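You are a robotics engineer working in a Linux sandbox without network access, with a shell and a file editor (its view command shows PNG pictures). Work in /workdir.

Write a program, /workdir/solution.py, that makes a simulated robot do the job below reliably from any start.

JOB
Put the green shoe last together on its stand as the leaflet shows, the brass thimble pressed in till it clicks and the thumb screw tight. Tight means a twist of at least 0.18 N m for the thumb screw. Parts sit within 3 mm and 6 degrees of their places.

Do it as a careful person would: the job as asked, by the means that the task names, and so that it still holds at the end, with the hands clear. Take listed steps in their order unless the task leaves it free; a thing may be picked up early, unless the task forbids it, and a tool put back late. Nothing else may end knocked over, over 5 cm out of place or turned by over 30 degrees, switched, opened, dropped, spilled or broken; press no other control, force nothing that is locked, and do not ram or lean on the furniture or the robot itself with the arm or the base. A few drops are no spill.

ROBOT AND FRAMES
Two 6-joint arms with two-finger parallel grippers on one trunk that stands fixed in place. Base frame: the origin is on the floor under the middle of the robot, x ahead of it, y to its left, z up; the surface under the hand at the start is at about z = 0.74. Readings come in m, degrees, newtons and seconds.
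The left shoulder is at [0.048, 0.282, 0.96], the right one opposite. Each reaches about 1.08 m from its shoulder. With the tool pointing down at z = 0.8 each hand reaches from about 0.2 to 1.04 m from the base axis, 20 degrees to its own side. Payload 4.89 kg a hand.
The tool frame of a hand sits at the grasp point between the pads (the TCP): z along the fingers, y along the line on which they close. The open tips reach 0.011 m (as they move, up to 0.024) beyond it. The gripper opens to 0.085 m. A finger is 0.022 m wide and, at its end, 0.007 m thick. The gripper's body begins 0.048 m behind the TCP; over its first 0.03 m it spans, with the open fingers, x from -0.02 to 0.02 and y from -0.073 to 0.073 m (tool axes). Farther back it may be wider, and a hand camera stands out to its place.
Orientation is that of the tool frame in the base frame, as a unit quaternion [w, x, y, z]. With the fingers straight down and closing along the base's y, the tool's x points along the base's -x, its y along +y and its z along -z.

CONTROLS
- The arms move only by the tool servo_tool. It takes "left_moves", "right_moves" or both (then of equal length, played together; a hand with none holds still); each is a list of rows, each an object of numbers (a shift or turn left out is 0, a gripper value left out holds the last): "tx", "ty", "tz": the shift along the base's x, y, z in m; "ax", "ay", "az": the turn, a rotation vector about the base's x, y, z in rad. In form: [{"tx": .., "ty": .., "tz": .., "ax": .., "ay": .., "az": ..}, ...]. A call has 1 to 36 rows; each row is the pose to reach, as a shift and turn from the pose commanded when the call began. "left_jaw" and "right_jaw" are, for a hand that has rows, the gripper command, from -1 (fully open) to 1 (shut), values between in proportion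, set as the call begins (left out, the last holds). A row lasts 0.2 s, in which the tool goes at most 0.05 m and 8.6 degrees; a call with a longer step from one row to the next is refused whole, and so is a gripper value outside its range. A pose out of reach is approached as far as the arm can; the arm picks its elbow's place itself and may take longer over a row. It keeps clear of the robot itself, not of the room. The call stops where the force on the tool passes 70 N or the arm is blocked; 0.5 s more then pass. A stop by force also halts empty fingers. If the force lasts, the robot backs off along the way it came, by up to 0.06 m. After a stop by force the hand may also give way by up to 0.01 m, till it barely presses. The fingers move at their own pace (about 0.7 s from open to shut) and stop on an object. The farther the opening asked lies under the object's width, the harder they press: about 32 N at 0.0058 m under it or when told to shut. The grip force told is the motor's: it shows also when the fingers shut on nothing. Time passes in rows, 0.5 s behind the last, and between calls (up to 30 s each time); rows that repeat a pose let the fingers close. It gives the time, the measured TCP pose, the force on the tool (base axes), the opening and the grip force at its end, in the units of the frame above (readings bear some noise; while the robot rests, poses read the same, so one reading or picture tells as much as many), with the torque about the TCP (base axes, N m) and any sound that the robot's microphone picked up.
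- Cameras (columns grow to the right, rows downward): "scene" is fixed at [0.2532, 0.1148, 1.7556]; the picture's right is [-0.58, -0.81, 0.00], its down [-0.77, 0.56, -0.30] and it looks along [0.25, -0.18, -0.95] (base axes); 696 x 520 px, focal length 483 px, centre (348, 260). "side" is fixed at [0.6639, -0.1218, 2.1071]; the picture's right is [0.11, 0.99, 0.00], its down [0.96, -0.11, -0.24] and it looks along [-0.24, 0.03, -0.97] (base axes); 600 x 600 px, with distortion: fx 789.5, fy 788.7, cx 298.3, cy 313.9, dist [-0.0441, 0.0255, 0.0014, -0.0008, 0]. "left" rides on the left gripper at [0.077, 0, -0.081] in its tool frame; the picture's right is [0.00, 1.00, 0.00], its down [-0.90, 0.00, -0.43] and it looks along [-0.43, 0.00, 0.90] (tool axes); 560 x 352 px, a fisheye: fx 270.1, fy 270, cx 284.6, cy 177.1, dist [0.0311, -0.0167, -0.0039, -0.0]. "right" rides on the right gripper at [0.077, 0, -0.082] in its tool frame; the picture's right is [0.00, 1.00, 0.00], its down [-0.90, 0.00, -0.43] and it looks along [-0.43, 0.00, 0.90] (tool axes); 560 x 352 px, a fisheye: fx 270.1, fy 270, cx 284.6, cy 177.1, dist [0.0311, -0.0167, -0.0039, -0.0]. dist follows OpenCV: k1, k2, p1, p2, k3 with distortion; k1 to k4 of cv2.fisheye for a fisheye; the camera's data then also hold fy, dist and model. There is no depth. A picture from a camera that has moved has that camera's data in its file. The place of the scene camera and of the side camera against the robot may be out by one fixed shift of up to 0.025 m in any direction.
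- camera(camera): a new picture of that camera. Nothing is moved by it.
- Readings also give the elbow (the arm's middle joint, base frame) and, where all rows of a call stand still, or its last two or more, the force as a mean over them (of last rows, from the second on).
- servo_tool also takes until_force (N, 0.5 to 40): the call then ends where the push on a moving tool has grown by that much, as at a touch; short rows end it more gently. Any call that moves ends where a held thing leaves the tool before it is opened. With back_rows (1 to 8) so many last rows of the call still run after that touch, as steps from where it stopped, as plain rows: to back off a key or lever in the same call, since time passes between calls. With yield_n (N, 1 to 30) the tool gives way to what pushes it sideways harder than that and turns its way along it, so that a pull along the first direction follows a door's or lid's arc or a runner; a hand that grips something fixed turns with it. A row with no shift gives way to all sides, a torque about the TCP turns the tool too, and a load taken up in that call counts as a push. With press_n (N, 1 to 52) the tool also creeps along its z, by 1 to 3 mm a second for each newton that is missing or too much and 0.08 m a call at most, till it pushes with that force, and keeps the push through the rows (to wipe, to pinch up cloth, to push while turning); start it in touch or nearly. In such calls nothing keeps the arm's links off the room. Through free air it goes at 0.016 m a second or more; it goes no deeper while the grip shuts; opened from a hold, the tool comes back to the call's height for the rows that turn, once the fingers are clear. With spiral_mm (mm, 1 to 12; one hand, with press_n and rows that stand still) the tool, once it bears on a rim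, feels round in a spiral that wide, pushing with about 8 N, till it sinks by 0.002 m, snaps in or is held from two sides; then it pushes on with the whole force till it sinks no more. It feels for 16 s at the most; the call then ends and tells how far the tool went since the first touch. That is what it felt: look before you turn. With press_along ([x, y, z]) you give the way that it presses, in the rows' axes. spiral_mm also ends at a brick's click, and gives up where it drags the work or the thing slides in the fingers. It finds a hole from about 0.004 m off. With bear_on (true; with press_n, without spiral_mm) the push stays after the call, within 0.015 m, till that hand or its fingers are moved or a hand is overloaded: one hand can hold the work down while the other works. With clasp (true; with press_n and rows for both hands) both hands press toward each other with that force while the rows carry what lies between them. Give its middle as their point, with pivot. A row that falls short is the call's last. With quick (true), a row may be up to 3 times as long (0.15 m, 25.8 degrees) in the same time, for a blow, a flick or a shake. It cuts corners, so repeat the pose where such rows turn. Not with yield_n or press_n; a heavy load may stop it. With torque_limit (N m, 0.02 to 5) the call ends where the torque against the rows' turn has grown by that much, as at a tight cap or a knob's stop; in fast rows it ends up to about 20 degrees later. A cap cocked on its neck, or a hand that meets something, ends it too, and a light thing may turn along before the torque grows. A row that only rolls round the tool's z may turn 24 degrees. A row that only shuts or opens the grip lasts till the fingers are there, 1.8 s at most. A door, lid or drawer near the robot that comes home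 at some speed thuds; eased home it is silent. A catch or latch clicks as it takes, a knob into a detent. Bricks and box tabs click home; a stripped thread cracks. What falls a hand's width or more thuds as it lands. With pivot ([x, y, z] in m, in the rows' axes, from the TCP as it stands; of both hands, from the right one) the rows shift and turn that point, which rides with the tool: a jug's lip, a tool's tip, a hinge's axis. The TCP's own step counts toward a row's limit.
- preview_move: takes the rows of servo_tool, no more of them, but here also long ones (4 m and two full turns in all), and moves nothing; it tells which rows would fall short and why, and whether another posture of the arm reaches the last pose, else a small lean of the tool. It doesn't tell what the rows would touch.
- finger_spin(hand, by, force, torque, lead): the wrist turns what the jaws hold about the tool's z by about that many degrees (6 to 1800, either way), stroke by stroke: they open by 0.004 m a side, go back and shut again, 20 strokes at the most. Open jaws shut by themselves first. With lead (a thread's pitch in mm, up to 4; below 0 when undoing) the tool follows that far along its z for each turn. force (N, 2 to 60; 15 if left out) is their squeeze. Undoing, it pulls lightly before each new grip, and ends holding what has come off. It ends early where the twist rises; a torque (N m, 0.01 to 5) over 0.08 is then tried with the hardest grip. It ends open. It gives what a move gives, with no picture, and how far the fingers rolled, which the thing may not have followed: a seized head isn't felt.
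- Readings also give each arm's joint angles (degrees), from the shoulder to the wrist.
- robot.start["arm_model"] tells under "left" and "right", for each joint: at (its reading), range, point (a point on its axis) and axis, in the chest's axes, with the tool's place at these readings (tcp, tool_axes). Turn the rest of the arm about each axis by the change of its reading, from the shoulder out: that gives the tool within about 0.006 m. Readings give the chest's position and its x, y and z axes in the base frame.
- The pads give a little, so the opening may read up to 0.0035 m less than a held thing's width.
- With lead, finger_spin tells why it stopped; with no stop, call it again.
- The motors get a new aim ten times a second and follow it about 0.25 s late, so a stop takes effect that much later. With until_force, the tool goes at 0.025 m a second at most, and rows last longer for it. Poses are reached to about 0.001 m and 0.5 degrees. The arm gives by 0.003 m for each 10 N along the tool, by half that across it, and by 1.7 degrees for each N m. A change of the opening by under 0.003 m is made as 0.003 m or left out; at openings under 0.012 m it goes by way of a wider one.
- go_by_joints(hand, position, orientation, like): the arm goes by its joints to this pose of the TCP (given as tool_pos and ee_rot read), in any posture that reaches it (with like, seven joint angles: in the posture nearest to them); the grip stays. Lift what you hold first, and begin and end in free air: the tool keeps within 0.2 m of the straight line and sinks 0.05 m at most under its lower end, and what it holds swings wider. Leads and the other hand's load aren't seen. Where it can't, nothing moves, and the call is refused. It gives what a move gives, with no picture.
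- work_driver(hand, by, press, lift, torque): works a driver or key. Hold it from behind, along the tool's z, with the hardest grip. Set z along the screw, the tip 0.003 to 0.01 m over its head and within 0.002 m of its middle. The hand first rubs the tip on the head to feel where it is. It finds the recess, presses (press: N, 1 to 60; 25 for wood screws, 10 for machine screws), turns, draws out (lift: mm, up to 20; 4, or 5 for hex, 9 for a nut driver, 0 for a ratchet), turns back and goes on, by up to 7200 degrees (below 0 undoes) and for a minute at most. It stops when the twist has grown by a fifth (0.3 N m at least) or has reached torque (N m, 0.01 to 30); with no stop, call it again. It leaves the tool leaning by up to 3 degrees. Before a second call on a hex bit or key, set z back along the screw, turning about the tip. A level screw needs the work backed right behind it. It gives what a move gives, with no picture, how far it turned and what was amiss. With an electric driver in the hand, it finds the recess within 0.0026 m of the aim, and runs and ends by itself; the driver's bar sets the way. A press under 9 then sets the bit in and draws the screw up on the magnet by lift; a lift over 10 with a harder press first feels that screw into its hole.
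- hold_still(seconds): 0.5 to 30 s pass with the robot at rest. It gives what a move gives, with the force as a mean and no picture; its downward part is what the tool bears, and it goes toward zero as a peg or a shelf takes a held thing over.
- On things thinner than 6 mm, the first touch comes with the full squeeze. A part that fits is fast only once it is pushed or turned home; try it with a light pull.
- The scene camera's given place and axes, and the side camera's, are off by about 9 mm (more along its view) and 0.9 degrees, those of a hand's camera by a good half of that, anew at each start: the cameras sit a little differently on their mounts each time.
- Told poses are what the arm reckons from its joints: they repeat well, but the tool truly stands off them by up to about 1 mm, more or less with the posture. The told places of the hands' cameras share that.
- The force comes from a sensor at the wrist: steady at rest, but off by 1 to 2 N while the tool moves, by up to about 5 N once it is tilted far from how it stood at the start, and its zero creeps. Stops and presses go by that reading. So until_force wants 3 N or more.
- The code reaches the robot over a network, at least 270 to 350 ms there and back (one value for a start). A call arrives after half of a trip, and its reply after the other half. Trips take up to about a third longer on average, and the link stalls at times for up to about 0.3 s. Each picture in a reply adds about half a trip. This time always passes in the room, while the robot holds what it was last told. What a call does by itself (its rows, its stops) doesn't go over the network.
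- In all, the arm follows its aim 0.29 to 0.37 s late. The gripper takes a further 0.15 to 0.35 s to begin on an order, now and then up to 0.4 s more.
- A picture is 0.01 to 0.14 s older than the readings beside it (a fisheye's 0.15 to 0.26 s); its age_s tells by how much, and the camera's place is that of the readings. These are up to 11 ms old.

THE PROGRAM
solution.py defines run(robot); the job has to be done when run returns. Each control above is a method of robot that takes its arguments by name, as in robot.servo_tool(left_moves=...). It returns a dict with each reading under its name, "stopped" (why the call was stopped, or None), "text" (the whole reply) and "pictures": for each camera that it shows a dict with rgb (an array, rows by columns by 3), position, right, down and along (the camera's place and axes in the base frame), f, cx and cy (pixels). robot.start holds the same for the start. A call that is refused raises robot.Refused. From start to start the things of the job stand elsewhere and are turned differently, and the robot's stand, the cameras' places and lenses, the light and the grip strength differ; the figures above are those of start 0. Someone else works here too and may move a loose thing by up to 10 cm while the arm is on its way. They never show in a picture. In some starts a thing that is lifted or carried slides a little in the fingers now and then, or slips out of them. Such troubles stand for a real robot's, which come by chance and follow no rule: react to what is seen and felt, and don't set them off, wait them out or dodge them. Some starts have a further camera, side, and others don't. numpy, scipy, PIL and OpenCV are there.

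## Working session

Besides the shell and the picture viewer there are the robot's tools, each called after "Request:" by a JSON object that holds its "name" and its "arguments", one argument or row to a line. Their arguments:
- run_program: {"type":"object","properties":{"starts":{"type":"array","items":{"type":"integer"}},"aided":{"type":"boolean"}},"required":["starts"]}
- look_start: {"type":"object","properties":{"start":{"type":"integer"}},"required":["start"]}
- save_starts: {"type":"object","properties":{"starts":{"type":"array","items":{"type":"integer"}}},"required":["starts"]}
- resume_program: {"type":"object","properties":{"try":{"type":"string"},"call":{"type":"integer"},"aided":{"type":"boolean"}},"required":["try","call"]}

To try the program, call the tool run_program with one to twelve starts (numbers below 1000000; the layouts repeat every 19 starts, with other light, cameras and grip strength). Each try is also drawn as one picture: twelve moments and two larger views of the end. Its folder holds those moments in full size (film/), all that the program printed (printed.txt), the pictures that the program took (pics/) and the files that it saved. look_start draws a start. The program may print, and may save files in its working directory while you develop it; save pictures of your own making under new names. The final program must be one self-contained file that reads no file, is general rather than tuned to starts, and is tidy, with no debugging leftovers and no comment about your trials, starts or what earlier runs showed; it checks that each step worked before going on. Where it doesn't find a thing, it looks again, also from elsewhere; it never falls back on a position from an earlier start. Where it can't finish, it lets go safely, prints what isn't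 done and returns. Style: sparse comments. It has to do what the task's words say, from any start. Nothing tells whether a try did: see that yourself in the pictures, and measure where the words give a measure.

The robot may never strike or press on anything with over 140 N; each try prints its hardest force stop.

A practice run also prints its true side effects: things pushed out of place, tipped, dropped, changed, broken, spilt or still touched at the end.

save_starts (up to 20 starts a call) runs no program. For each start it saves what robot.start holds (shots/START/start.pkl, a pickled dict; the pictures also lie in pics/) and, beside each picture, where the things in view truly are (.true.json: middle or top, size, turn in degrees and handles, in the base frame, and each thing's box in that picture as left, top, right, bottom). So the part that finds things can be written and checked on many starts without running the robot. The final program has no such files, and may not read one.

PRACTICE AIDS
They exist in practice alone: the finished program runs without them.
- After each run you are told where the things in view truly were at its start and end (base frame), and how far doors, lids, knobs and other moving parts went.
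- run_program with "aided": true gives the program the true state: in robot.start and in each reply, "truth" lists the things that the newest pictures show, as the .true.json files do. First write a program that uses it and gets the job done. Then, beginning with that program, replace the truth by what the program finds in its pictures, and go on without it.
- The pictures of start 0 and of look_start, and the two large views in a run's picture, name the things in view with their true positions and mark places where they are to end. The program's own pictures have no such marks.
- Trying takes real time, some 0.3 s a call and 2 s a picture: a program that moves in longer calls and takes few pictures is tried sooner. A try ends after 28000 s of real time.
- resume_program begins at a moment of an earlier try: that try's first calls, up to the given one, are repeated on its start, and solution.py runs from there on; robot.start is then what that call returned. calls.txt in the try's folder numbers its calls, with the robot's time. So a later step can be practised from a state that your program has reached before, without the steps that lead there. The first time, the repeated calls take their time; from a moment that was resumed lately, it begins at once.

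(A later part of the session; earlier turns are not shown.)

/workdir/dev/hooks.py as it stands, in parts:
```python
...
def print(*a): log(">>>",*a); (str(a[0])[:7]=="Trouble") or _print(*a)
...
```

Request:
{"name": "run_program", "arguments": {
  "starts": [154,155,156,157,158,159,160]
}}

```text
start 154: the program ran to its end; ended at 827 s after 294 calls; force stops 0; side effects: none; picture: runs/057_start154/film.png
truly, at the start (base frame, m): last stand middle [0.469, -0.046, 0.757], turned -177.0 degrees; last forepart middle [0.403, -0.276, 0.762], turned -101.0 degrees; last heel middle [0.31, 0.095, 0.77], turned -112.0 degrees; instep block middle [0.486, 0.153, 0.753], turned -18.0 degrees; last thimble middle [0.239, -0.019, 0.749], turned 157.0 degrees; thumb screw middle [0.294, -0.182, 0.749], turned -98.0 degrees; side panel middle [0.457, 0.286, 0.757], turned -90.0 degrees; toe cap middle [0.532, 0.33, 0.757], turned -90.0 degrees; leaflet middle [0.734, -0.04, 0.873], turned -90.0 degrees; eyestay middle [0.4, 0.33, 0.757], turned 0.0 degrees; overlay board middle [0.445, 0.33, 0.748], turned -90.0 degrees; side panel middle [0.457, 0.374, 0.757], turned 90.0 degrees; eyestay middle [0.35, 0.33, 0.757], turned 0.0 degrees; parts block middle [0.33, -0.04, 0.761], turned -90.0 degrees
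truly, at the end (base frame, m): last stand middle [0.469, -0.046, 0.757], turned -177.0 degrees; last forepart middle [0.473, -0.087, 0.78], turned -177.0 degrees; last heel middle [0.466, 0.018, 0.788], turned -177.0 degrees; instep block middle [0.467, -0.046, 0.804], turned -177.0 degrees; last thimble middle [0.466, 0.021, 0.81], turned 84.0 degrees; thumb screw middle [0.466, -0.04, 0.809], turned 118.0 degrees; stitching pallet middle [0.44, 0.57, 0.752], turned -90.0 degrees; clamp button middle [0.28, 0.51, 0.746], turned -90.0 degrees; side panel middle [0.457, 0.374, 0.757], turned 90.0 degrees; parts block middle [0.33, -0.04, 0.761], turned -90.0 degrees; eyestay middle [0.4, 0.33, 0.757], turned 0.0 degrees; eyestay middle [0.35, 0.33, 0.757], turned 0.0 degrees; overlay board middle [0.445, 0.33, 0.748], turned -90.0 degrees; toe cap middle [0.532, 0.33, 0.757], turned -90.0 degrees; leaflet middle [0.734, 0.57, 0.873], turned -90.0 degrees; mesh vamp middle [0.44, 0.82, 0.759], turned -90.0 degrees
Trouble: the fingers missed the instep block
The last is put together.

start 155: the program ran to its end; ended at 869 s after 316 calls; force stops 0; side effects: none; picture: runs/057_start155/film.png
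truly, at the start (base frame, m): last stand middle [0.565, -0.12, 0.757], turned -179.0 degrees; last forepart middle [0.632, -0.389, 0.762], turned 65.0 degrees; last heel middle [0.436, -0.008, 0.77], turned -32.0 degrees; instep block middle [0.666, 0.087, 0.753], turned -115.0 degrees; last thimble middle [0.475, -0.084, 0.749], turned -17.0 degrees; thumb screw middle [0.677, 0.006, 0.749], turned -18.0 degrees; side panel middle [0.557, 0.186, 0.757], turned -90.0 degrees; toe cap middle [0.632, 0.23, 0.757], turned -90.0 degrees; eyestay middle [0.5, 0.23, 0.757], turned 0.0 degrees; side panel middle [0.557, 0.274, 0.757], turned 90.0 degrees; overlay board middle [0.545, 0.23, 0.748], turned -90.0 degrees; eyestay middle [0.45, 0.23, 0.757], turned 0.0 degrees; stitching pallet middle [0.54, 0.47, 0.752], turned -90.0 degrees; clamp button middle [0.38, 0.41, 0.746], turned -90.0 degrees; leaflet middle [0.834, 0.47, 0.873], turned -90.0 degrees; leaflet middle [0.834, -0.14, 0.873], turned -90.0 degrees
truly, at the end (base frame, m): last stand middle [0.565, -0.12, 0.757], turned -179.0 degrees; last forepart middle [0.567, -0.16, 0.78], turned -179.0 degrees; last heel middle [0.564, -0.056, 0.788], turned -179.0 degrees; instep block middle [0.563, -0.119, 0.804], turned -179.0 degrees; last thimble middle [0.564, -0.053, 0.81], turned 103.0 degrees; thumb screw middle [0.562, -0.112, 0.809], turned 133.0 degrees; parts block middle [0.43, -0.14, 0.761], turned -90.0 degrees; clamp button middle [0.38, 0.41, 0.746], turned -90.0 degrees; stitching pallet middle [0.54, 0.47, 0.752], turned -90.0 degrees; mesh vamp middle [0.54, 0.72, 0.759], turned -90.0 degrees; vamp rest middle [0.535, 0.72, 0.748], turned -90.0 degrees; side panel middle [0.557, 0.274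, 0.757], turned 90.0 degrees; eyestay middle [0.45, 0.23, 0.757], turned 0.0 degrees
The last is put together.

start 156: the program ran to its end; ended at 924 s after 335 calls; force stops 0; side effects: none; picture: runs/057_start156/film.png
truly, at the start (base frame, m): last stand middle [0.501, -0.04, 0.757], turned 179.0 degrees; last forepart middle [0.467, -0.363, 0.762], turned 99.0 degrees; last heel middle [0.382, 0.1, 0.77], turned -13.0 degrees; instep block middle [0.598, 0.178, 0.753], turned 163.0 degrees; last thimble middle [0.629, 0.022, 0.749], turned -22.0 degrees; thumb screw middle [0.294, 0.115, 0.749], turned -146.0 degrees; toe cap middle [0.582, 0.33, 0.757], turned -90.0 degrees; side panel middle [0.507, 0.374, 0.757], turned 90.0 degrees; side panel middle [0.507, 0.286, 0.757], turned -90.0 degrees; overlay board middle [0.495, 0.33, 0.748], turned -90.0 degrees; leaflet middle [0.784, 0.57, 0.873], turned -90.0 degrees; eyestay middle [0.45, 0.33, 0.757], turned 0.0 degrees; parts block middle [0.38, -0.04, 0.761], turned -90.0 degrees; eyestay middle [0.4, 0.33, 0.757], turned 0.0 degrees; stitching pallet middle [0.49, 0.57, 0.752], turned -90.0 degrees; leaflet middle [0.784, -0.04, 0.873], turned -90.0 degrees
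truly, at the end (base frame, m): last stand middle [0.501, -0.04, 0.757], turned 179.0 degrees; last forepart middle [0.502, -0.08, 0.78], turned 179.0 degrees; last heel middle [0.502, 0.024, 0.788], turned 179.0 degrees; instep block middle [0.5, -0.038, 0.804], turned 179.0 degrees; last thimble middle [0.502, 0.027, 0.81], turned 96.0 degrees; thumb screw middle [0.498, -0.032, 0.809], turned 42.0 degrees; clamp button middle [0.33, 0.51, 0.746], turned -90.0 degrees; stitching pallet middle [0.49, 0.57, 0.752], turned -90.0 degrees; parts block middle [0.38, -0.04, 0.761], turned -90.0 degrees; side panel middle [0.507, 0.374, 0.757], turned 90.0 degrees; eyestay middle [0.4, 0.33, 0.757], turned 0.0 degrees; eyestay middle [0.45, 0.33, 0.757], turned 0.0 degrees; overlay board middle [0.495, 0.33, 0.748], turned -90.0 degrees; toe cap middle [0.582, 0.33, 0.757], turned -90.0 degrees; mesh vamp middle [0.49, 0.82, 0.759], turned -90.0 degrees; side panel middle [0.507, 0.286, 0.757], turned -90.0 degrees
Trouble: the fingers missed the thumb screw
The last is put together.

start 157: the program ran to its end; ended at 877 s after 315 calls; force stops 0; side effects: none; picture: runs/057_start157/film.png
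truly, at the start (base frame, m): last stand middle [0.563, -0.067, 0.757], turned -166.0 degrees; last forepart middle [0.508, -0.307, 0.762], turned 33.0 degrees; last heel middle [0.37, 0.127, 0.77], turned -147.0 degrees; instep block middle [0.366, -0.143, 0.753], turned 171.0 degrees; last thimble middle [0.476, 0.113, 0.749], turned -112.0 degrees; thumb screw middle [0.32, 0.014, 0.749], turned -167.0 degrees; toe cap middle [0.582, 0.33, 0.757], turned -90.0 degrees; side panel middle [0.507, 0.374, 0.757], turned 90.0 degrees; side panel middle [0.507, 0.286, 0.757], turned -90.0 degrees; overlay board middle [0.495, 0.33, 0.748], turned -90.0 degrees; leaflet middle [0.784, 0.57, 0.873], turned -90.0 degrees; eyestay middle [0.45, 0.33, 0.757], turned 0.0 degrees; leaflet middle [0.774, -0.042, 0.873], turned -89.0 degrees; eyestay middle [0.4, 0.33, 0.757], turned 0.0 degrees; stitching pallet middle [0.49, 0.57, 0.752], turned -90.0 degrees; parts block middle [0.38, -0.04, 0.761], turned -90.0 degrees
truly, at the end (base frame, m): last stand middle [0.563, -0.067, 0.757], turned -166.0 degrees; last forepart middle [0.576, -0.106, 0.78], turned -165.0 degrees; last heel middle [0.547, -0.005, 0.788], turned -165.0 degrees; instep block middle [0.561, -0.067, 0.804], turned -165.0 degrees; last thimble middle [0.546, -0.002, 0.81], turned 105.0 degrees; thumb screw middle [0.559, -0.061, 0.809], turned 122.0 degrees; clamp button middle [0.33, 0.51, 0.746], turned -90.0 degrees; stitching pallet middle [0.49, 0.57, 0.752], turned -90.0 degrees; parts block middle [0.38, -0.04, 0.761], turned -90.0 degrees; side panel middle [0.507, 0.374, 0.757], turned 90.0 degrees; eyestay middle [0.4, 0.33, 0.757], turned 0.0 degrees; eyestay middle [0.45, 0.33, 0.757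], turned 0.0 degrees; overlay board middle [0.495, 0.33, 0.748], turned -90.0 degrees; toe cap middle [0.582, 0.33, 0.757], turned -90.0 degrees; mesh vamp middle [0.49, 0.82, 0.759], turned -90.0 degrees; side panel middle [0.507, 0.286, 0.757], turned -90.0 degrees
Trouble: the hand bears on something
The last is put together.

start 158: the program ran to its end; ended at 924 s after 341 calls; force stops 0; side effects: none; picture: runs/057_start158/film.png
truly, at the start (base frame, m): last stand middle [0.542, -0.031, 0.757], turned 15.0 degrees; last forepart middle [0.42, -0.299, 0.762], turned -89.0 degrees; last heel middle [0.393, 0.17, 0.77], turned -104.0 degrees; instep block middle [0.694, 0.193, 0.753], turned 26.0 degrees; last thimble middle [0.394, -0.165, 0.749], turned 178.0 degrees; thumb screw middle [0.391, -0.198, 0.749], turned 101.0 degrees; leaflet middle [0.76, -0.145, 0.873], turned -94.0 degrees; toe cap middle [0.582, 0.33, 0.757], turned -90.0 degrees; side panel middle [0.507, 0.286, 0.757], turned -90.0 degrees; side panel middle [0.507, 0.374, 0.757], turned 90.0 degrees; overlay board middle [0.495, 0.33, 0.748], turned -90.0 degrees; eyestay middle [0.45, 0.33, 0.757], turned 0.0 degrees; eyestay middle [0.4, 0.33, 0.757], turned 0.0 degrees; leaflet middle [0.784, 0.57, 0.873], turned -90.0 degrees; stitching pallet middle [0.49, 0.57, 0.752], turned -90.0 degrees; parts block middle [0.371, -0.072, 0.761], turned -53.0 degrees
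truly, at the end (base frame, m): last stand middle [0.542, -0.031, 0.757], turned 15.0 degrees; last forepart middle [0.53, 0.006, 0.78], turned 14.0 degrees; last heel middle [0.558, -0.095, 0.788], turned 15.0 degrees; instep block middle [0.543, -0.033, 0.804], turned 15.0 degrees; last thimble middle [0.558, -0.098, 0.81], turned 87.0 degrees; thumb screw middle [0.546, -0.039, 0.809], turned 162.0 degrees; clamp button middle [0.33, 0.51, 0.746], turned -90.0 degrees; stitching pallet middle [0.49, 0.57, 0.752], turned -90.0 degrees; parts block middle [0.371, -0.072, 0.761], turned -53.0 degrees; side panel middle [0.507, 0.374, 0.757], turned 90.0 degrees; eyestay middle [0.4, 0.33, 0.757], turned 0.0 degrees; eyestay middle [0.45, 0.33, 0.757], turned 0.0 degrees; overlay board middle [0.495, 0.33, 0.748], turned -90.0 degrees; toe cap middle [0.582, 0.33, 0.757], turned -90.0 degrees; mesh vamp middle [0.49, 0.82, 0.759], turned -90.0 degrees; side panel middle [0.507, 0.286, 0.757], turned -90.0 degrees
The last is put together.

start 159: the program ran to its end; ended at 1097 s after 403 calls; force stops 0; side effects: none; picture: runs/057_start159/film.png
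truly, at the start (base frame, m): last stand middle [0.505, -0.006, 0.757], turned -170.0 degrees; last forepart middle [0.472, -0.299, 0.762], turned 131.0 degrees; last heel middle [0.299, 0.167, 0.77], turned 152.0 degrees; instep block middle [0.515, 0.191, 0.753], turned 73.0 degrees; last thimble middle [0.328, 0.017, 0.749], turned 2.0 degrees; thumb screw middle [0.274, -0.196, 0.749], turned 166.0 degrees; toe cap middle [0.532, 0.33, 0.757], turned -90.0 degrees; side panel middle [0.457, 0.374, 0.757], turned 90.0 degrees; side panel middle [0.457, 0.286, 0.757], turned -90.0 degrees; leaflet middle [0.733, 0.57, 0.873], turned -90.0 degrees; overlay board middle [0.445, 0.33, 0.748], turned -90.0 degrees; eyestay middle [0.4, 0.33, 0.757], turned 0.0 degrees; leaflet middle [0.713, -0.015, 0.873], turned -86.0 degrees; eyestay middle [0.35, 0.33, 0.757], turned 0.0 degrees; stitching pallet middle [0.44, 0.57, 0.752], turned -90.0 degrees; clamp button middle [0.28, 0.51, 0.746], turned -90.0 degrees
truly, at the end (base frame, m): last stand middle [0.505, -0.006, 0.757], turned -170.0 degrees; last forepart middle [0.514, -0.046, 0.78], turned -170.0 degrees; last heel middle [0.493, 0.057, 0.788], turned -170.0 degrees; instep block middle [0.504, -0.005, 0.804], turned -171.0 degrees; last thimble middle [0.493, 0.06, 0.81], turned 87.0 degrees; thumb screw middle [0.501, 0.0, 0.809], turned 157.0 degrees; stitching pallet middle [0.44, 0.57, 0.752], turned -90.0 degrees; clamp button middle [0.28, 0.51, 0.746], turned -90.0 degrees; side panel middle [0.457, 0.374, 0.757], turned 90.0 degrees; parts block middle [0.3, -0.03, 0.761], turned -73.0 degrees; eyestay middle [0.4, 0.33, 0.757], turned 0.0 degrees; eyestay middle [0.35, 0.33, 0.757], turned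 0.0 degrees; overlay board middle [0.445, 0.33, 0.748], turned -90.0 degrees; toe cap middle [0.532, 0.33, 0.757], turned -90.0 degrees; leaflet middle [0.733, 0.57, 0.873], turned -90.0 degrees; side panel middle [0.457, 0.286, 0.757], turned -90.0 degrees
Trouble: the hand was stopped: stopped in row 3 (right hand): the held thing left the tool; the commanded pose is now the measured one
Trouble: the hand was stopped: stopped in row 7 (right hand): the held thing left the tool; the commanded pose is now the measured one
Trouble: the hand was stopped: stopped in row 7 (right hand): the held thing left the tool; the commanded pose is now the measured one
The last is put together.

start 160: the program ran to its end; ended at 1009 s after 378 calls; force stops 0; side effects: none; picture: runs/057_start160/film.png
truly, at the start (base frame, m): last stand middle [0.542, -0.053, 0.757], turned 179.0 degrees; last forepart middle [0.457, -0.374, 0.762], turned -93.0 degrees; last heel middle [0.415, 0.102, 0.77], turned 157.0 degrees; instep block middle [0.542, 0.17, 0.753], turned 116.0 degrees; last thimble middle [0.513, -0.243, 0.749], turned -14.0 degrees; thumb screw middle [0.436, -0.021, 0.749], turned -43.0 degrees; side panel middle [0.507, 0.286, 0.757], turned -90.0 degrees; leaflet middle [0.753, -0.128, 0.873], turned -94.0 degrees; toe cap middle [0.582, 0.33, 0.757], turned -90.0 degrees; eyestay middle [0.45, 0.33, 0.757], turned 0.0 degrees; overlay board middle [0.495, 0.33, 0.748], turned -90.0 degrees; side panel middle [0.507, 0.374, 0.757], turned 90.0 degrees; eyestay middle [0.4, 0.33, 0.757], turned 0.0 degrees; parts block middle [0.38, -0.04, 0.761], turned -90.0 degrees
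truly, at the end (base frame, m): last stand middle [0.542, -0.053, 0.757], turned 179.0 degrees; last forepart middle [0.543, -0.092, 0.78], turned 179.0 degrees; last heel middle [0.544, 0.012, 0.788], turned 179.0 degrees; instep block middle [0.54, -0.051, 0.804], turned 180.0 degrees; last thimble middle [0.544, 0.015, 0.81], turned 103.0 degrees; thumb screw middle [0.54, -0.045, 0.809], turned 131.0 degrees; clamp button middle [0.33, 0.51, 0.746], turned -90.0 degrees; stitching pallet middle [0.49, 0.57, 0.752], turned -90.0 degrees; parts block middle [0.38, -0.04, 0.761], turned -90.0 degrees; side panel middle [0.507, 0.374, 0.757], turned 90.0 degrees; eyestay middle [0.4, 0.33, 0.757], turned 0.0 degrees; eyestay middle [0.45, 0.33, 0.757], turned 0.0 degrees; overlay board middle [0.495, 0.33, 0.748], turned -90.0 degrees; toe cap middle [0.582, 0.33, 0.757], turned -90.0 degrees; mesh vamp middle [0.49, 0.82, 0.759], turned -90.0 degrees; side panel middle [0.507, 0.286, 0.757], turned -90.0 degrees
Trouble: the instep block slipped out of the fingers
Trouble: the hand was stopped: stopped in row 9 (right hand): the held thing left the tool; the commanded pose is now the measured one
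The last is put together.
```

```bash
cd /workdir; python - <<'E'
s=open('/tmp/chk2.py').read(); i=s.index('D={'); j=s.index('W=np')
D='''D={154:[(.469,-.046,-177),(.473,-.087,-177),(.466,.018,-177),(.467,-.046,-177),(.466,.021),(.466,-.04)],
155:[(.565,-.12,-179),(.567,-.16,-179),(.564,-.056,-179),(.563,-.119,-179),(.564,-.053),(.562,-.112)],
156:[(.501,-.04,179),(.502,-.08,179),(.502,.024,179),(.5,-.038,179),(.502,.027),(.498,-.032)],
157:[(.563,-.067,-166),(.576,-.106,-165),(.547,-.005,-165),(.561,-.067,-165),(.546,-.002),(.559,-.061)],
158:[(.542,-.031,15),(.53,.006,14),(.558,-.095,15),(.543,-.033,15),(.558,-.098),(.546,-.039)],
159:[(.505,-.006,-170),(.514,-.046,-170),(.493,.057,-170),(.504,-.005,-171),(.493,.06),(.501,0)],
160:[(.542,-.053,179),(.543,-.092,179),(.544,.012,179),(.54,-.051,180),(.544,.015),(.54,-.045)]}
'''
exec(s[:i]+D+s[j:])
E
cmp solution.py runs/057_start157/solution.py && echo same; grep -nE 'pickle|open\(|truth|hooks|log\(' solution.py; grep -n '#' solution.py | cut -c1-130
```

```text
154 [1.2 1.  2.  1.  1.7] [0, 0, 0]
155 [0.7 1.  1.1 1.  0.3] [0, 0, 0]
156 [0.3 1.  0.5 1.1 0.4] [0, 0, 0]
157 [1.5 1.1 1.6 1.3 1.1] [1, 1, 1]
158 [1.2 1.5 1.1 1.9 1.4] [-1, 0, 0]
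159 [1.  1.2 1.1 1.1 1.2] [0, 0, -1]
160 [1.1 0.9 0.5 0.6 0.7] [0, 0, 1]
same
301:        return {"light": np.log(light + 0.15), "dark": -light, "green": greenness, "cool": cool,
302:                "hue": np.log((blue + 0.03) / (red + 0.03)),
350:        now, then = (np.log(cv2.GaussianBlur(np.float32(view.rgb), (0, 0), 0.8) + 25) for view in (self, self.earlier))
670:    hues = np.log(colours[:, ::2] / colours[:, 1:2])
26:WORK_AREA = (np.array([0.48, -0.2]), np.array([0.32, 0.54]))    # middle and half size
31:# ---------------------------------------------------------------- poses
126:# ---------------------------------------------------------------- shapes
128:# Cross sections of the last in mm: y, left, right, sole, crest, exponent of the superellipse.
184:    pieces: np.ndarray      # convex pieces, as corner points
185:    lie: np.ndarray         # pose when it rests on a top at z = 0
186:    holes: tuple = ()       # radius and centre in mm
187:    unsure: tuple = ()      # low and high corner in mm of a region where the pieces miss its outline
188:    tenon: tuple = ()       # points in mm of what stands out in another colour
235:# The screw as it looks when it stands on its head, whose rim then mirrors the table.
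248:# ---------------------------------------------------------------- vision
262:        self.earlier = None     # the first view from the same place
677:# ---------------------------------------------------------------- things that lie anyhow
778:    # The screw mirrors too much for its outline to decide, so the ways in which it can rest compete by their overlap.
785:# ---------------------------------------------------------------- grasps that put a thing right
787:# Lines along which a green part can be pinched: a point in mm, an axis and the drawback.
791:# Attitudes in which a green part stays: its upward axis, by how many degrees that may be missed, and the drawback.
896:# ---------------------------------------------------------------- the arm
995:# ---------------------------------------------------------------- the job
997:# Where the finger tips go on a green part (mm), the hand's turn on it, its width there, and how far it slides home.
1002:# The part that takes a pin, its head's middle, width and offset on the pads, its shaft's length and how deep it is put.
1005:# How each thing may shift (mm) and turn (degrees) between the pads, in the hand's axes.
1012:TWISTS = (0.26, 0.26, 0.26, 0.26, 0.22, 0.22)     # lower in the end, in case the pads slide on the head
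1059:    # ------------------------------------------------------------ getting about and looking
1201:    # ------------------------------------------------------------ finding things
1281:    # ------------------------------------------------------------ taking up and putting down
1403:    # ------------------------------------------------------------ the green parts
1440:            # The instep block comes down a little toward the toe, to pass the heel's front edge.
1483:    # ------------------------------------------------------------ thimble and screw
1513:        # Feeling round for the hole may have dragged the last along.
1565:    # ------------------------------------------------------------ the whole
```

View /workdir/runs/057_start157/film.png

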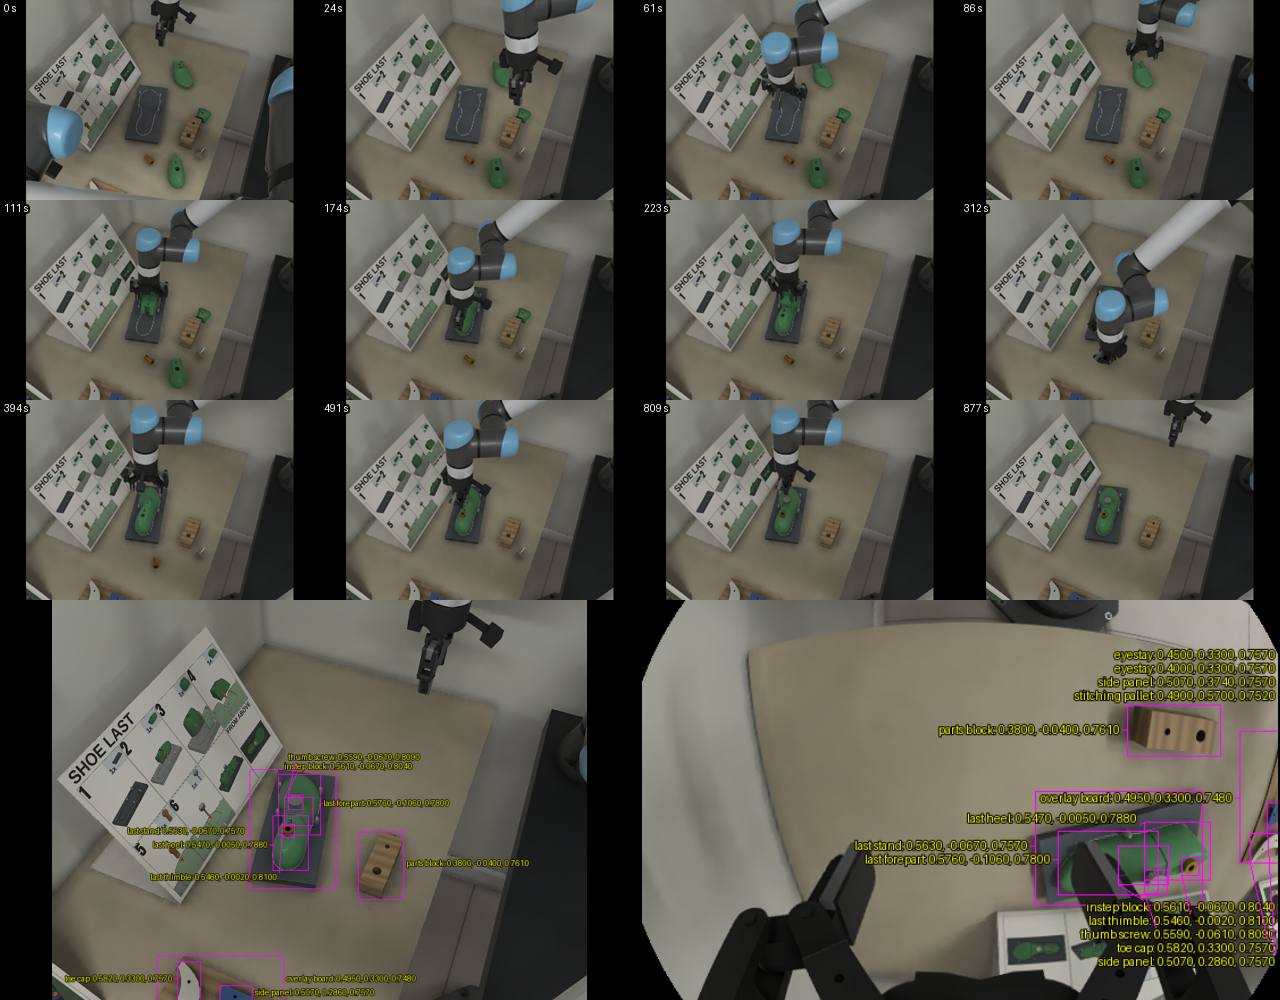

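```bash
cd /workdir; grep -E '^1[3-6][0-9] ' runs/057_start157/calls.txt | tr '\n' ';'; echo; ls runs/ | grep -E '^04[3-9]'; for r in runs/04[3-7]*138; do echo $r; head -12 $r/log.txt | cut -c1-200; done
```

```text
130 267.8 s camera;131 270.6 s servo_tool;132 271.0 s camera;133 273.9 s servo_tool;134 274.2 s camera;135 277.3 s servo_tool;136 277.8 s camera;137 278.9 s preview_move;138 284.5 s servo_tool;139 284.9 s camera;140 288.9 s servo_tool;141 289.3 s camera;142 290.4 s preview_move;143 290.8 s preview_move;144 291.8 s preview_move;145 296.6 s servo_tool;146 299.9 s servo_tool;147 303.4 s servo_tool;148 307.4 s servo_tool;149 310.1 s servo_tool;150 312.4 s servo_tool;151 315.9 s servo_tool;152 318.9 s servo_tool;153 321.5 s servo_tool;154 323.6 s servo_tool;155 326.0 s servo_tool;156 326.4 s preview_move;157 332.5 s servo_tool;158 332.9 s camera;159 336.9 s servo_tool;160 337.2 s camera;161 338.3 s preview_move;162 343.4 s servo_tool;163 346.9 s servo_tool;164 348.6 s servo_tool;165 351.0 s servo_tool;166 353.6 s servo_tool;167 355.9 s servo_tool;168 359.1 s servo_tool;169 361.8 s servo_tool;
043_start137
043_start138
044_start138
045_start138
046_start137
047_start137
048_start133
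048_start136
048_start140
049_start123
049_start130
049_start135
049_start136
049_start139
049_start141
runs/043_start138
  search stand [(0.89, [560.0, -67.0]), (0.53, [212.0, 83.0]), (0.49, [206.0, -73.0]), (0.47, [203.0, -436.0])]
  line share=0.24 at [572.  -67.8 754.4] yaw 14.6 mount [0. 0. 0. 0. 0. 0.]
  line share=0.99 at [562.9 -69.6 753.6] yaw -166.3 mount [0. 0. 0. 0. 0. 0.]
  line share=0.99 at [562.7 -67.6 758.7] yaw -165.3 mount [ 0.8  1.2 -4.7 -0.2  0.3 -0.9]
  line share=0.98 at [562.7 -67.7 758.5] yaw -165.5 mount [ 0.9  0.9 -4.6 -0.2  0.3 -0.7]
  edges [ 0.27 -0.59]
  search forepart [(0.92, [507.0, -306.0]), (0.53, [369.0, 146.0]), (0.3, [705.0, 66.0]), (0.28, [350.0, -127.0])]
  look 19 look_closely<close_look 
  locate forepart sure=0.91 at [ 508.  -307.9  740. ] yaw 33.3 moved 2
  crowding 0.0 yaw -57
  95s close_on<take_part [] ok=True off=[0.  0.  0.2] z=0.7584 F=[0.5, -0.5, 0.8] gap=0.0796 
  look 20 take_part<fetch 
runs/044_start138
runs/045_start138head: cannot open 'runs/044_start138/log.txt' for reading: No such file or directory
head: cannot open 'runs/045_start138/log.txt' for reading: No such file or directory
```

```bash
cd /workdir && cmp solution.py dev/final_056.py && echo same && wc -l solution.py && python -c "import ast;ast.parse(open('solution.py').read());print('parses')" && grep -nE "open\(|pickle|truth|imwrite|\.save\(|np\.load" solution.py; ls; grep -n "#" solution.py | head -80
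```

```text
same
1620 solution.py
parses
__pycache__
dev
pics
runs
shots
solution.py
start0
view
26:WORK_AREA = (np.array([0.48, -0.2]), np.array([0.32, 0.54]))    # middle and half size
31:# ---------------------------------------------------------------- poses
126:# ---------------------------------------------------------------- shapes
128:# Cross sections of the last in mm: y, left, right, sole, crest, exponent of the superellipse.
184:    pieces: np.ndarray      # convex pieces, as corner points
185:    lie: np.ndarray         # pose when it rests on a top at z = 0
186:    holes: tuple = ()       # radius and centre in mm
187:    unsure: tuple = ()      # low and high corner in mm of a region where the pieces miss its outline
188:    tenon: tuple = ()       # points in mm of what stands out in another colour
235:# The screw as it looks when it stands on its head, whose rim then mirrors the table.
248:# ---------------------------------------------------------------- vision
262:        self.earlier = None     # the first view from the same place
677:# ---------------------------------------------------------------- things that lie anyhow
778:    # The screw mirrors too much for its outline to decide, so the ways in which it can rest compete by their overlap.
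785:# ---------------------------------------------------------------- grasps that put a thing right
787:# Lines along which a green part can be pinched: a point in mm, an axis and the drawback.
791:# Attitudes in which a green part stays: its upward axis, by how many degrees that may be missed, and the drawback.
896:# ---------------------------------------------------------------- the arm
995:# ---------------------------------------------------------------- the job
997:# Where the finger tips go on a green part (mm), the hand's turn on it, its width there, and how far it slides home.
1002:# The part that takes a pin, its head's middle, width and offset on the pads, its shaft's length and how deep it is put.
1005:# How each thing may shift (mm) and turn (degrees) between the pads, in the hand's axes.
1012:TWISTS = (0.26, 0.26, 0.26, 0.26, 0.22, 0.22)     # lower in the end, in case the pads slide on the head
1059:    # ------------------------------------------------------------ getting about and looking
1201:    # ------------------------------------------------------------ finding things
1281:    # ------------------------------------------------------------ taking up and putting down
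1403:    # ------------------------------------------------------------ the green parts
1440:            # The instep block comes down a little toward the toe, to pass the heel's front edge.
1483:    # ------------------------------------------------------------ thimble and screw
1513:        # Feeling round for the hole may have dragged the last along.
1565:    # ------------------------------------------------------------ the whole
```

```bash
cd /workdir && cat dev/lg.sh; ls -d */ | head -30; ls -d runs/* 2>/dev/null | tail -25; ls -d tries/* 2>/dev/null | tail -25
```

```text
#!/bin/bash
# compact log: lg.sh RUN [pattern]
python - "$@" <<'P'
import sys,re,glob
r=glob.glob(f'/workdir/runs/{sys.argv[1]}')+glob.glob(f'/workdir/runs/{sys.argv[1]}*'); L=open(r[0]+'/log.txt').read().split('\n')
pat=sys.argv[2] if len(sys.argv)>2 else '.'; lo=int(sys.argv[3]) if len(sys.argv)>3 else 0; hi=int(sys.argv[4]) if len(sys.argv)>4 else 9999
out=[]; k=0; last=-1
while k<len(L):
    l=L[k]
    m=re.match(r'  look (\d+)',l)
    if m: last=int(m[1])
    if re.match(r'  fit .* watch_load',l):
        g=[l]
        while k+1<len(L) and re.match(r'  fit .* watch_load',L[k+1]): k+=1; g.append(L[k])
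        b=max(g,key=lambda x:float(re.search(r'share=(\S+)',x)[1]))
        if out and out[-1][1].startswith('  look'): out[-1][1]+=' | '+b[b.index('share'):]
    elif re.match(r'  look \d+ \S+ $',l) and 'watch' not in l or l.startswith(('  line','  lies_handy -> 1')) : pass
    else: out.append([last,l])
    k+=1
for n,l in out:
    if re.search(pat,l) and lo<=n<=hi: print(re.sub(r'\s+',' ',l).replace('true in hand','T').replace('watch_load','w').replace('ok=True ','').replace('ok=False','STOP').replace('stopped in row','row')[:170])
P
__pycache__/
dev/
pics/
runs/
shots/
start0/
view/
runs/053_start136
runs/054_start130
runs/054_start133
runs/054_start136
runs/054_start140
runs/055_start130
runs/056_start142
runs/056_start143
runs/056_start144
runs/056_start145
runs/056_start146
runs/056_start147
runs/056_start148
runs/056_start149
runs/056_start150
runs/056_start151
runs/056_start152
runs/056_start153
runs/057_start154
runs/057_start155
runs/057_start156
runs/057_start157
runs/057_start158
runs/057_start159
runs/057_start160
```

```bash
cd /workdir && for d in runs/056_start* runs/057_start*; do echo "== $d"; cat $d/printed.txt | cut -c1-160; done
```

```text
== runs/056_start142
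Trouble: something is in the way to the forepart
The last is put together.
== runs/056_start143
The last is put together.
== runs/056_start144
The last is put together.
== runs/056_start145
The last is put together.
== runs/056_start146
The last is put together.
== runs/056_start147
The last is put together.
== runs/056_start148
Trouble: the forepart wasn't found
The last is put together.
== runs/056_start149
Trouble: the hand was stopped: stopped in row 9 (right hand): the held thing left the tool; the commanded pose is now the measured one
The last is put together.
== runs/056_start150
The last is put together.
== runs/056_start151
The last is put together.
== runs/056_start152
The last is put together.
== runs/056_start153
The last is put together.
== runs/057_start154
Trouble: the fingers missed the instep block
The last is put together.
== runs/057_start155
The last is put together.
== runs/057_start156
Trouble: the fingers missed the thumb screw
The last is put together.
== runs/057_start157
Trouble: the hand bears on something
The last is put together.
== runs/057_start158
The last is put together.
== runs/057_start159
Trouble: the hand was stopped: stopped in row 3 (right hand): the held thing left the tool; the commanded pose is now the measured one
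Trouble: the hand was stopped: stopped in row 7 (right hand): the held thing left the tool; the commanded pose is now the measured one
Trouble: the hand was stopped: stopped in row 7 (right hand): the held thing left the tool; the commanded pose is now the measured one
The last is put together.
== runs/057_start160
Trouble: the instep block slipped out of the fingers
Trouble: the hand was stopped: stopped in row 9 (right hand): the held thing left the tool; the commanded pose is now the measured one
The last is put together.
```

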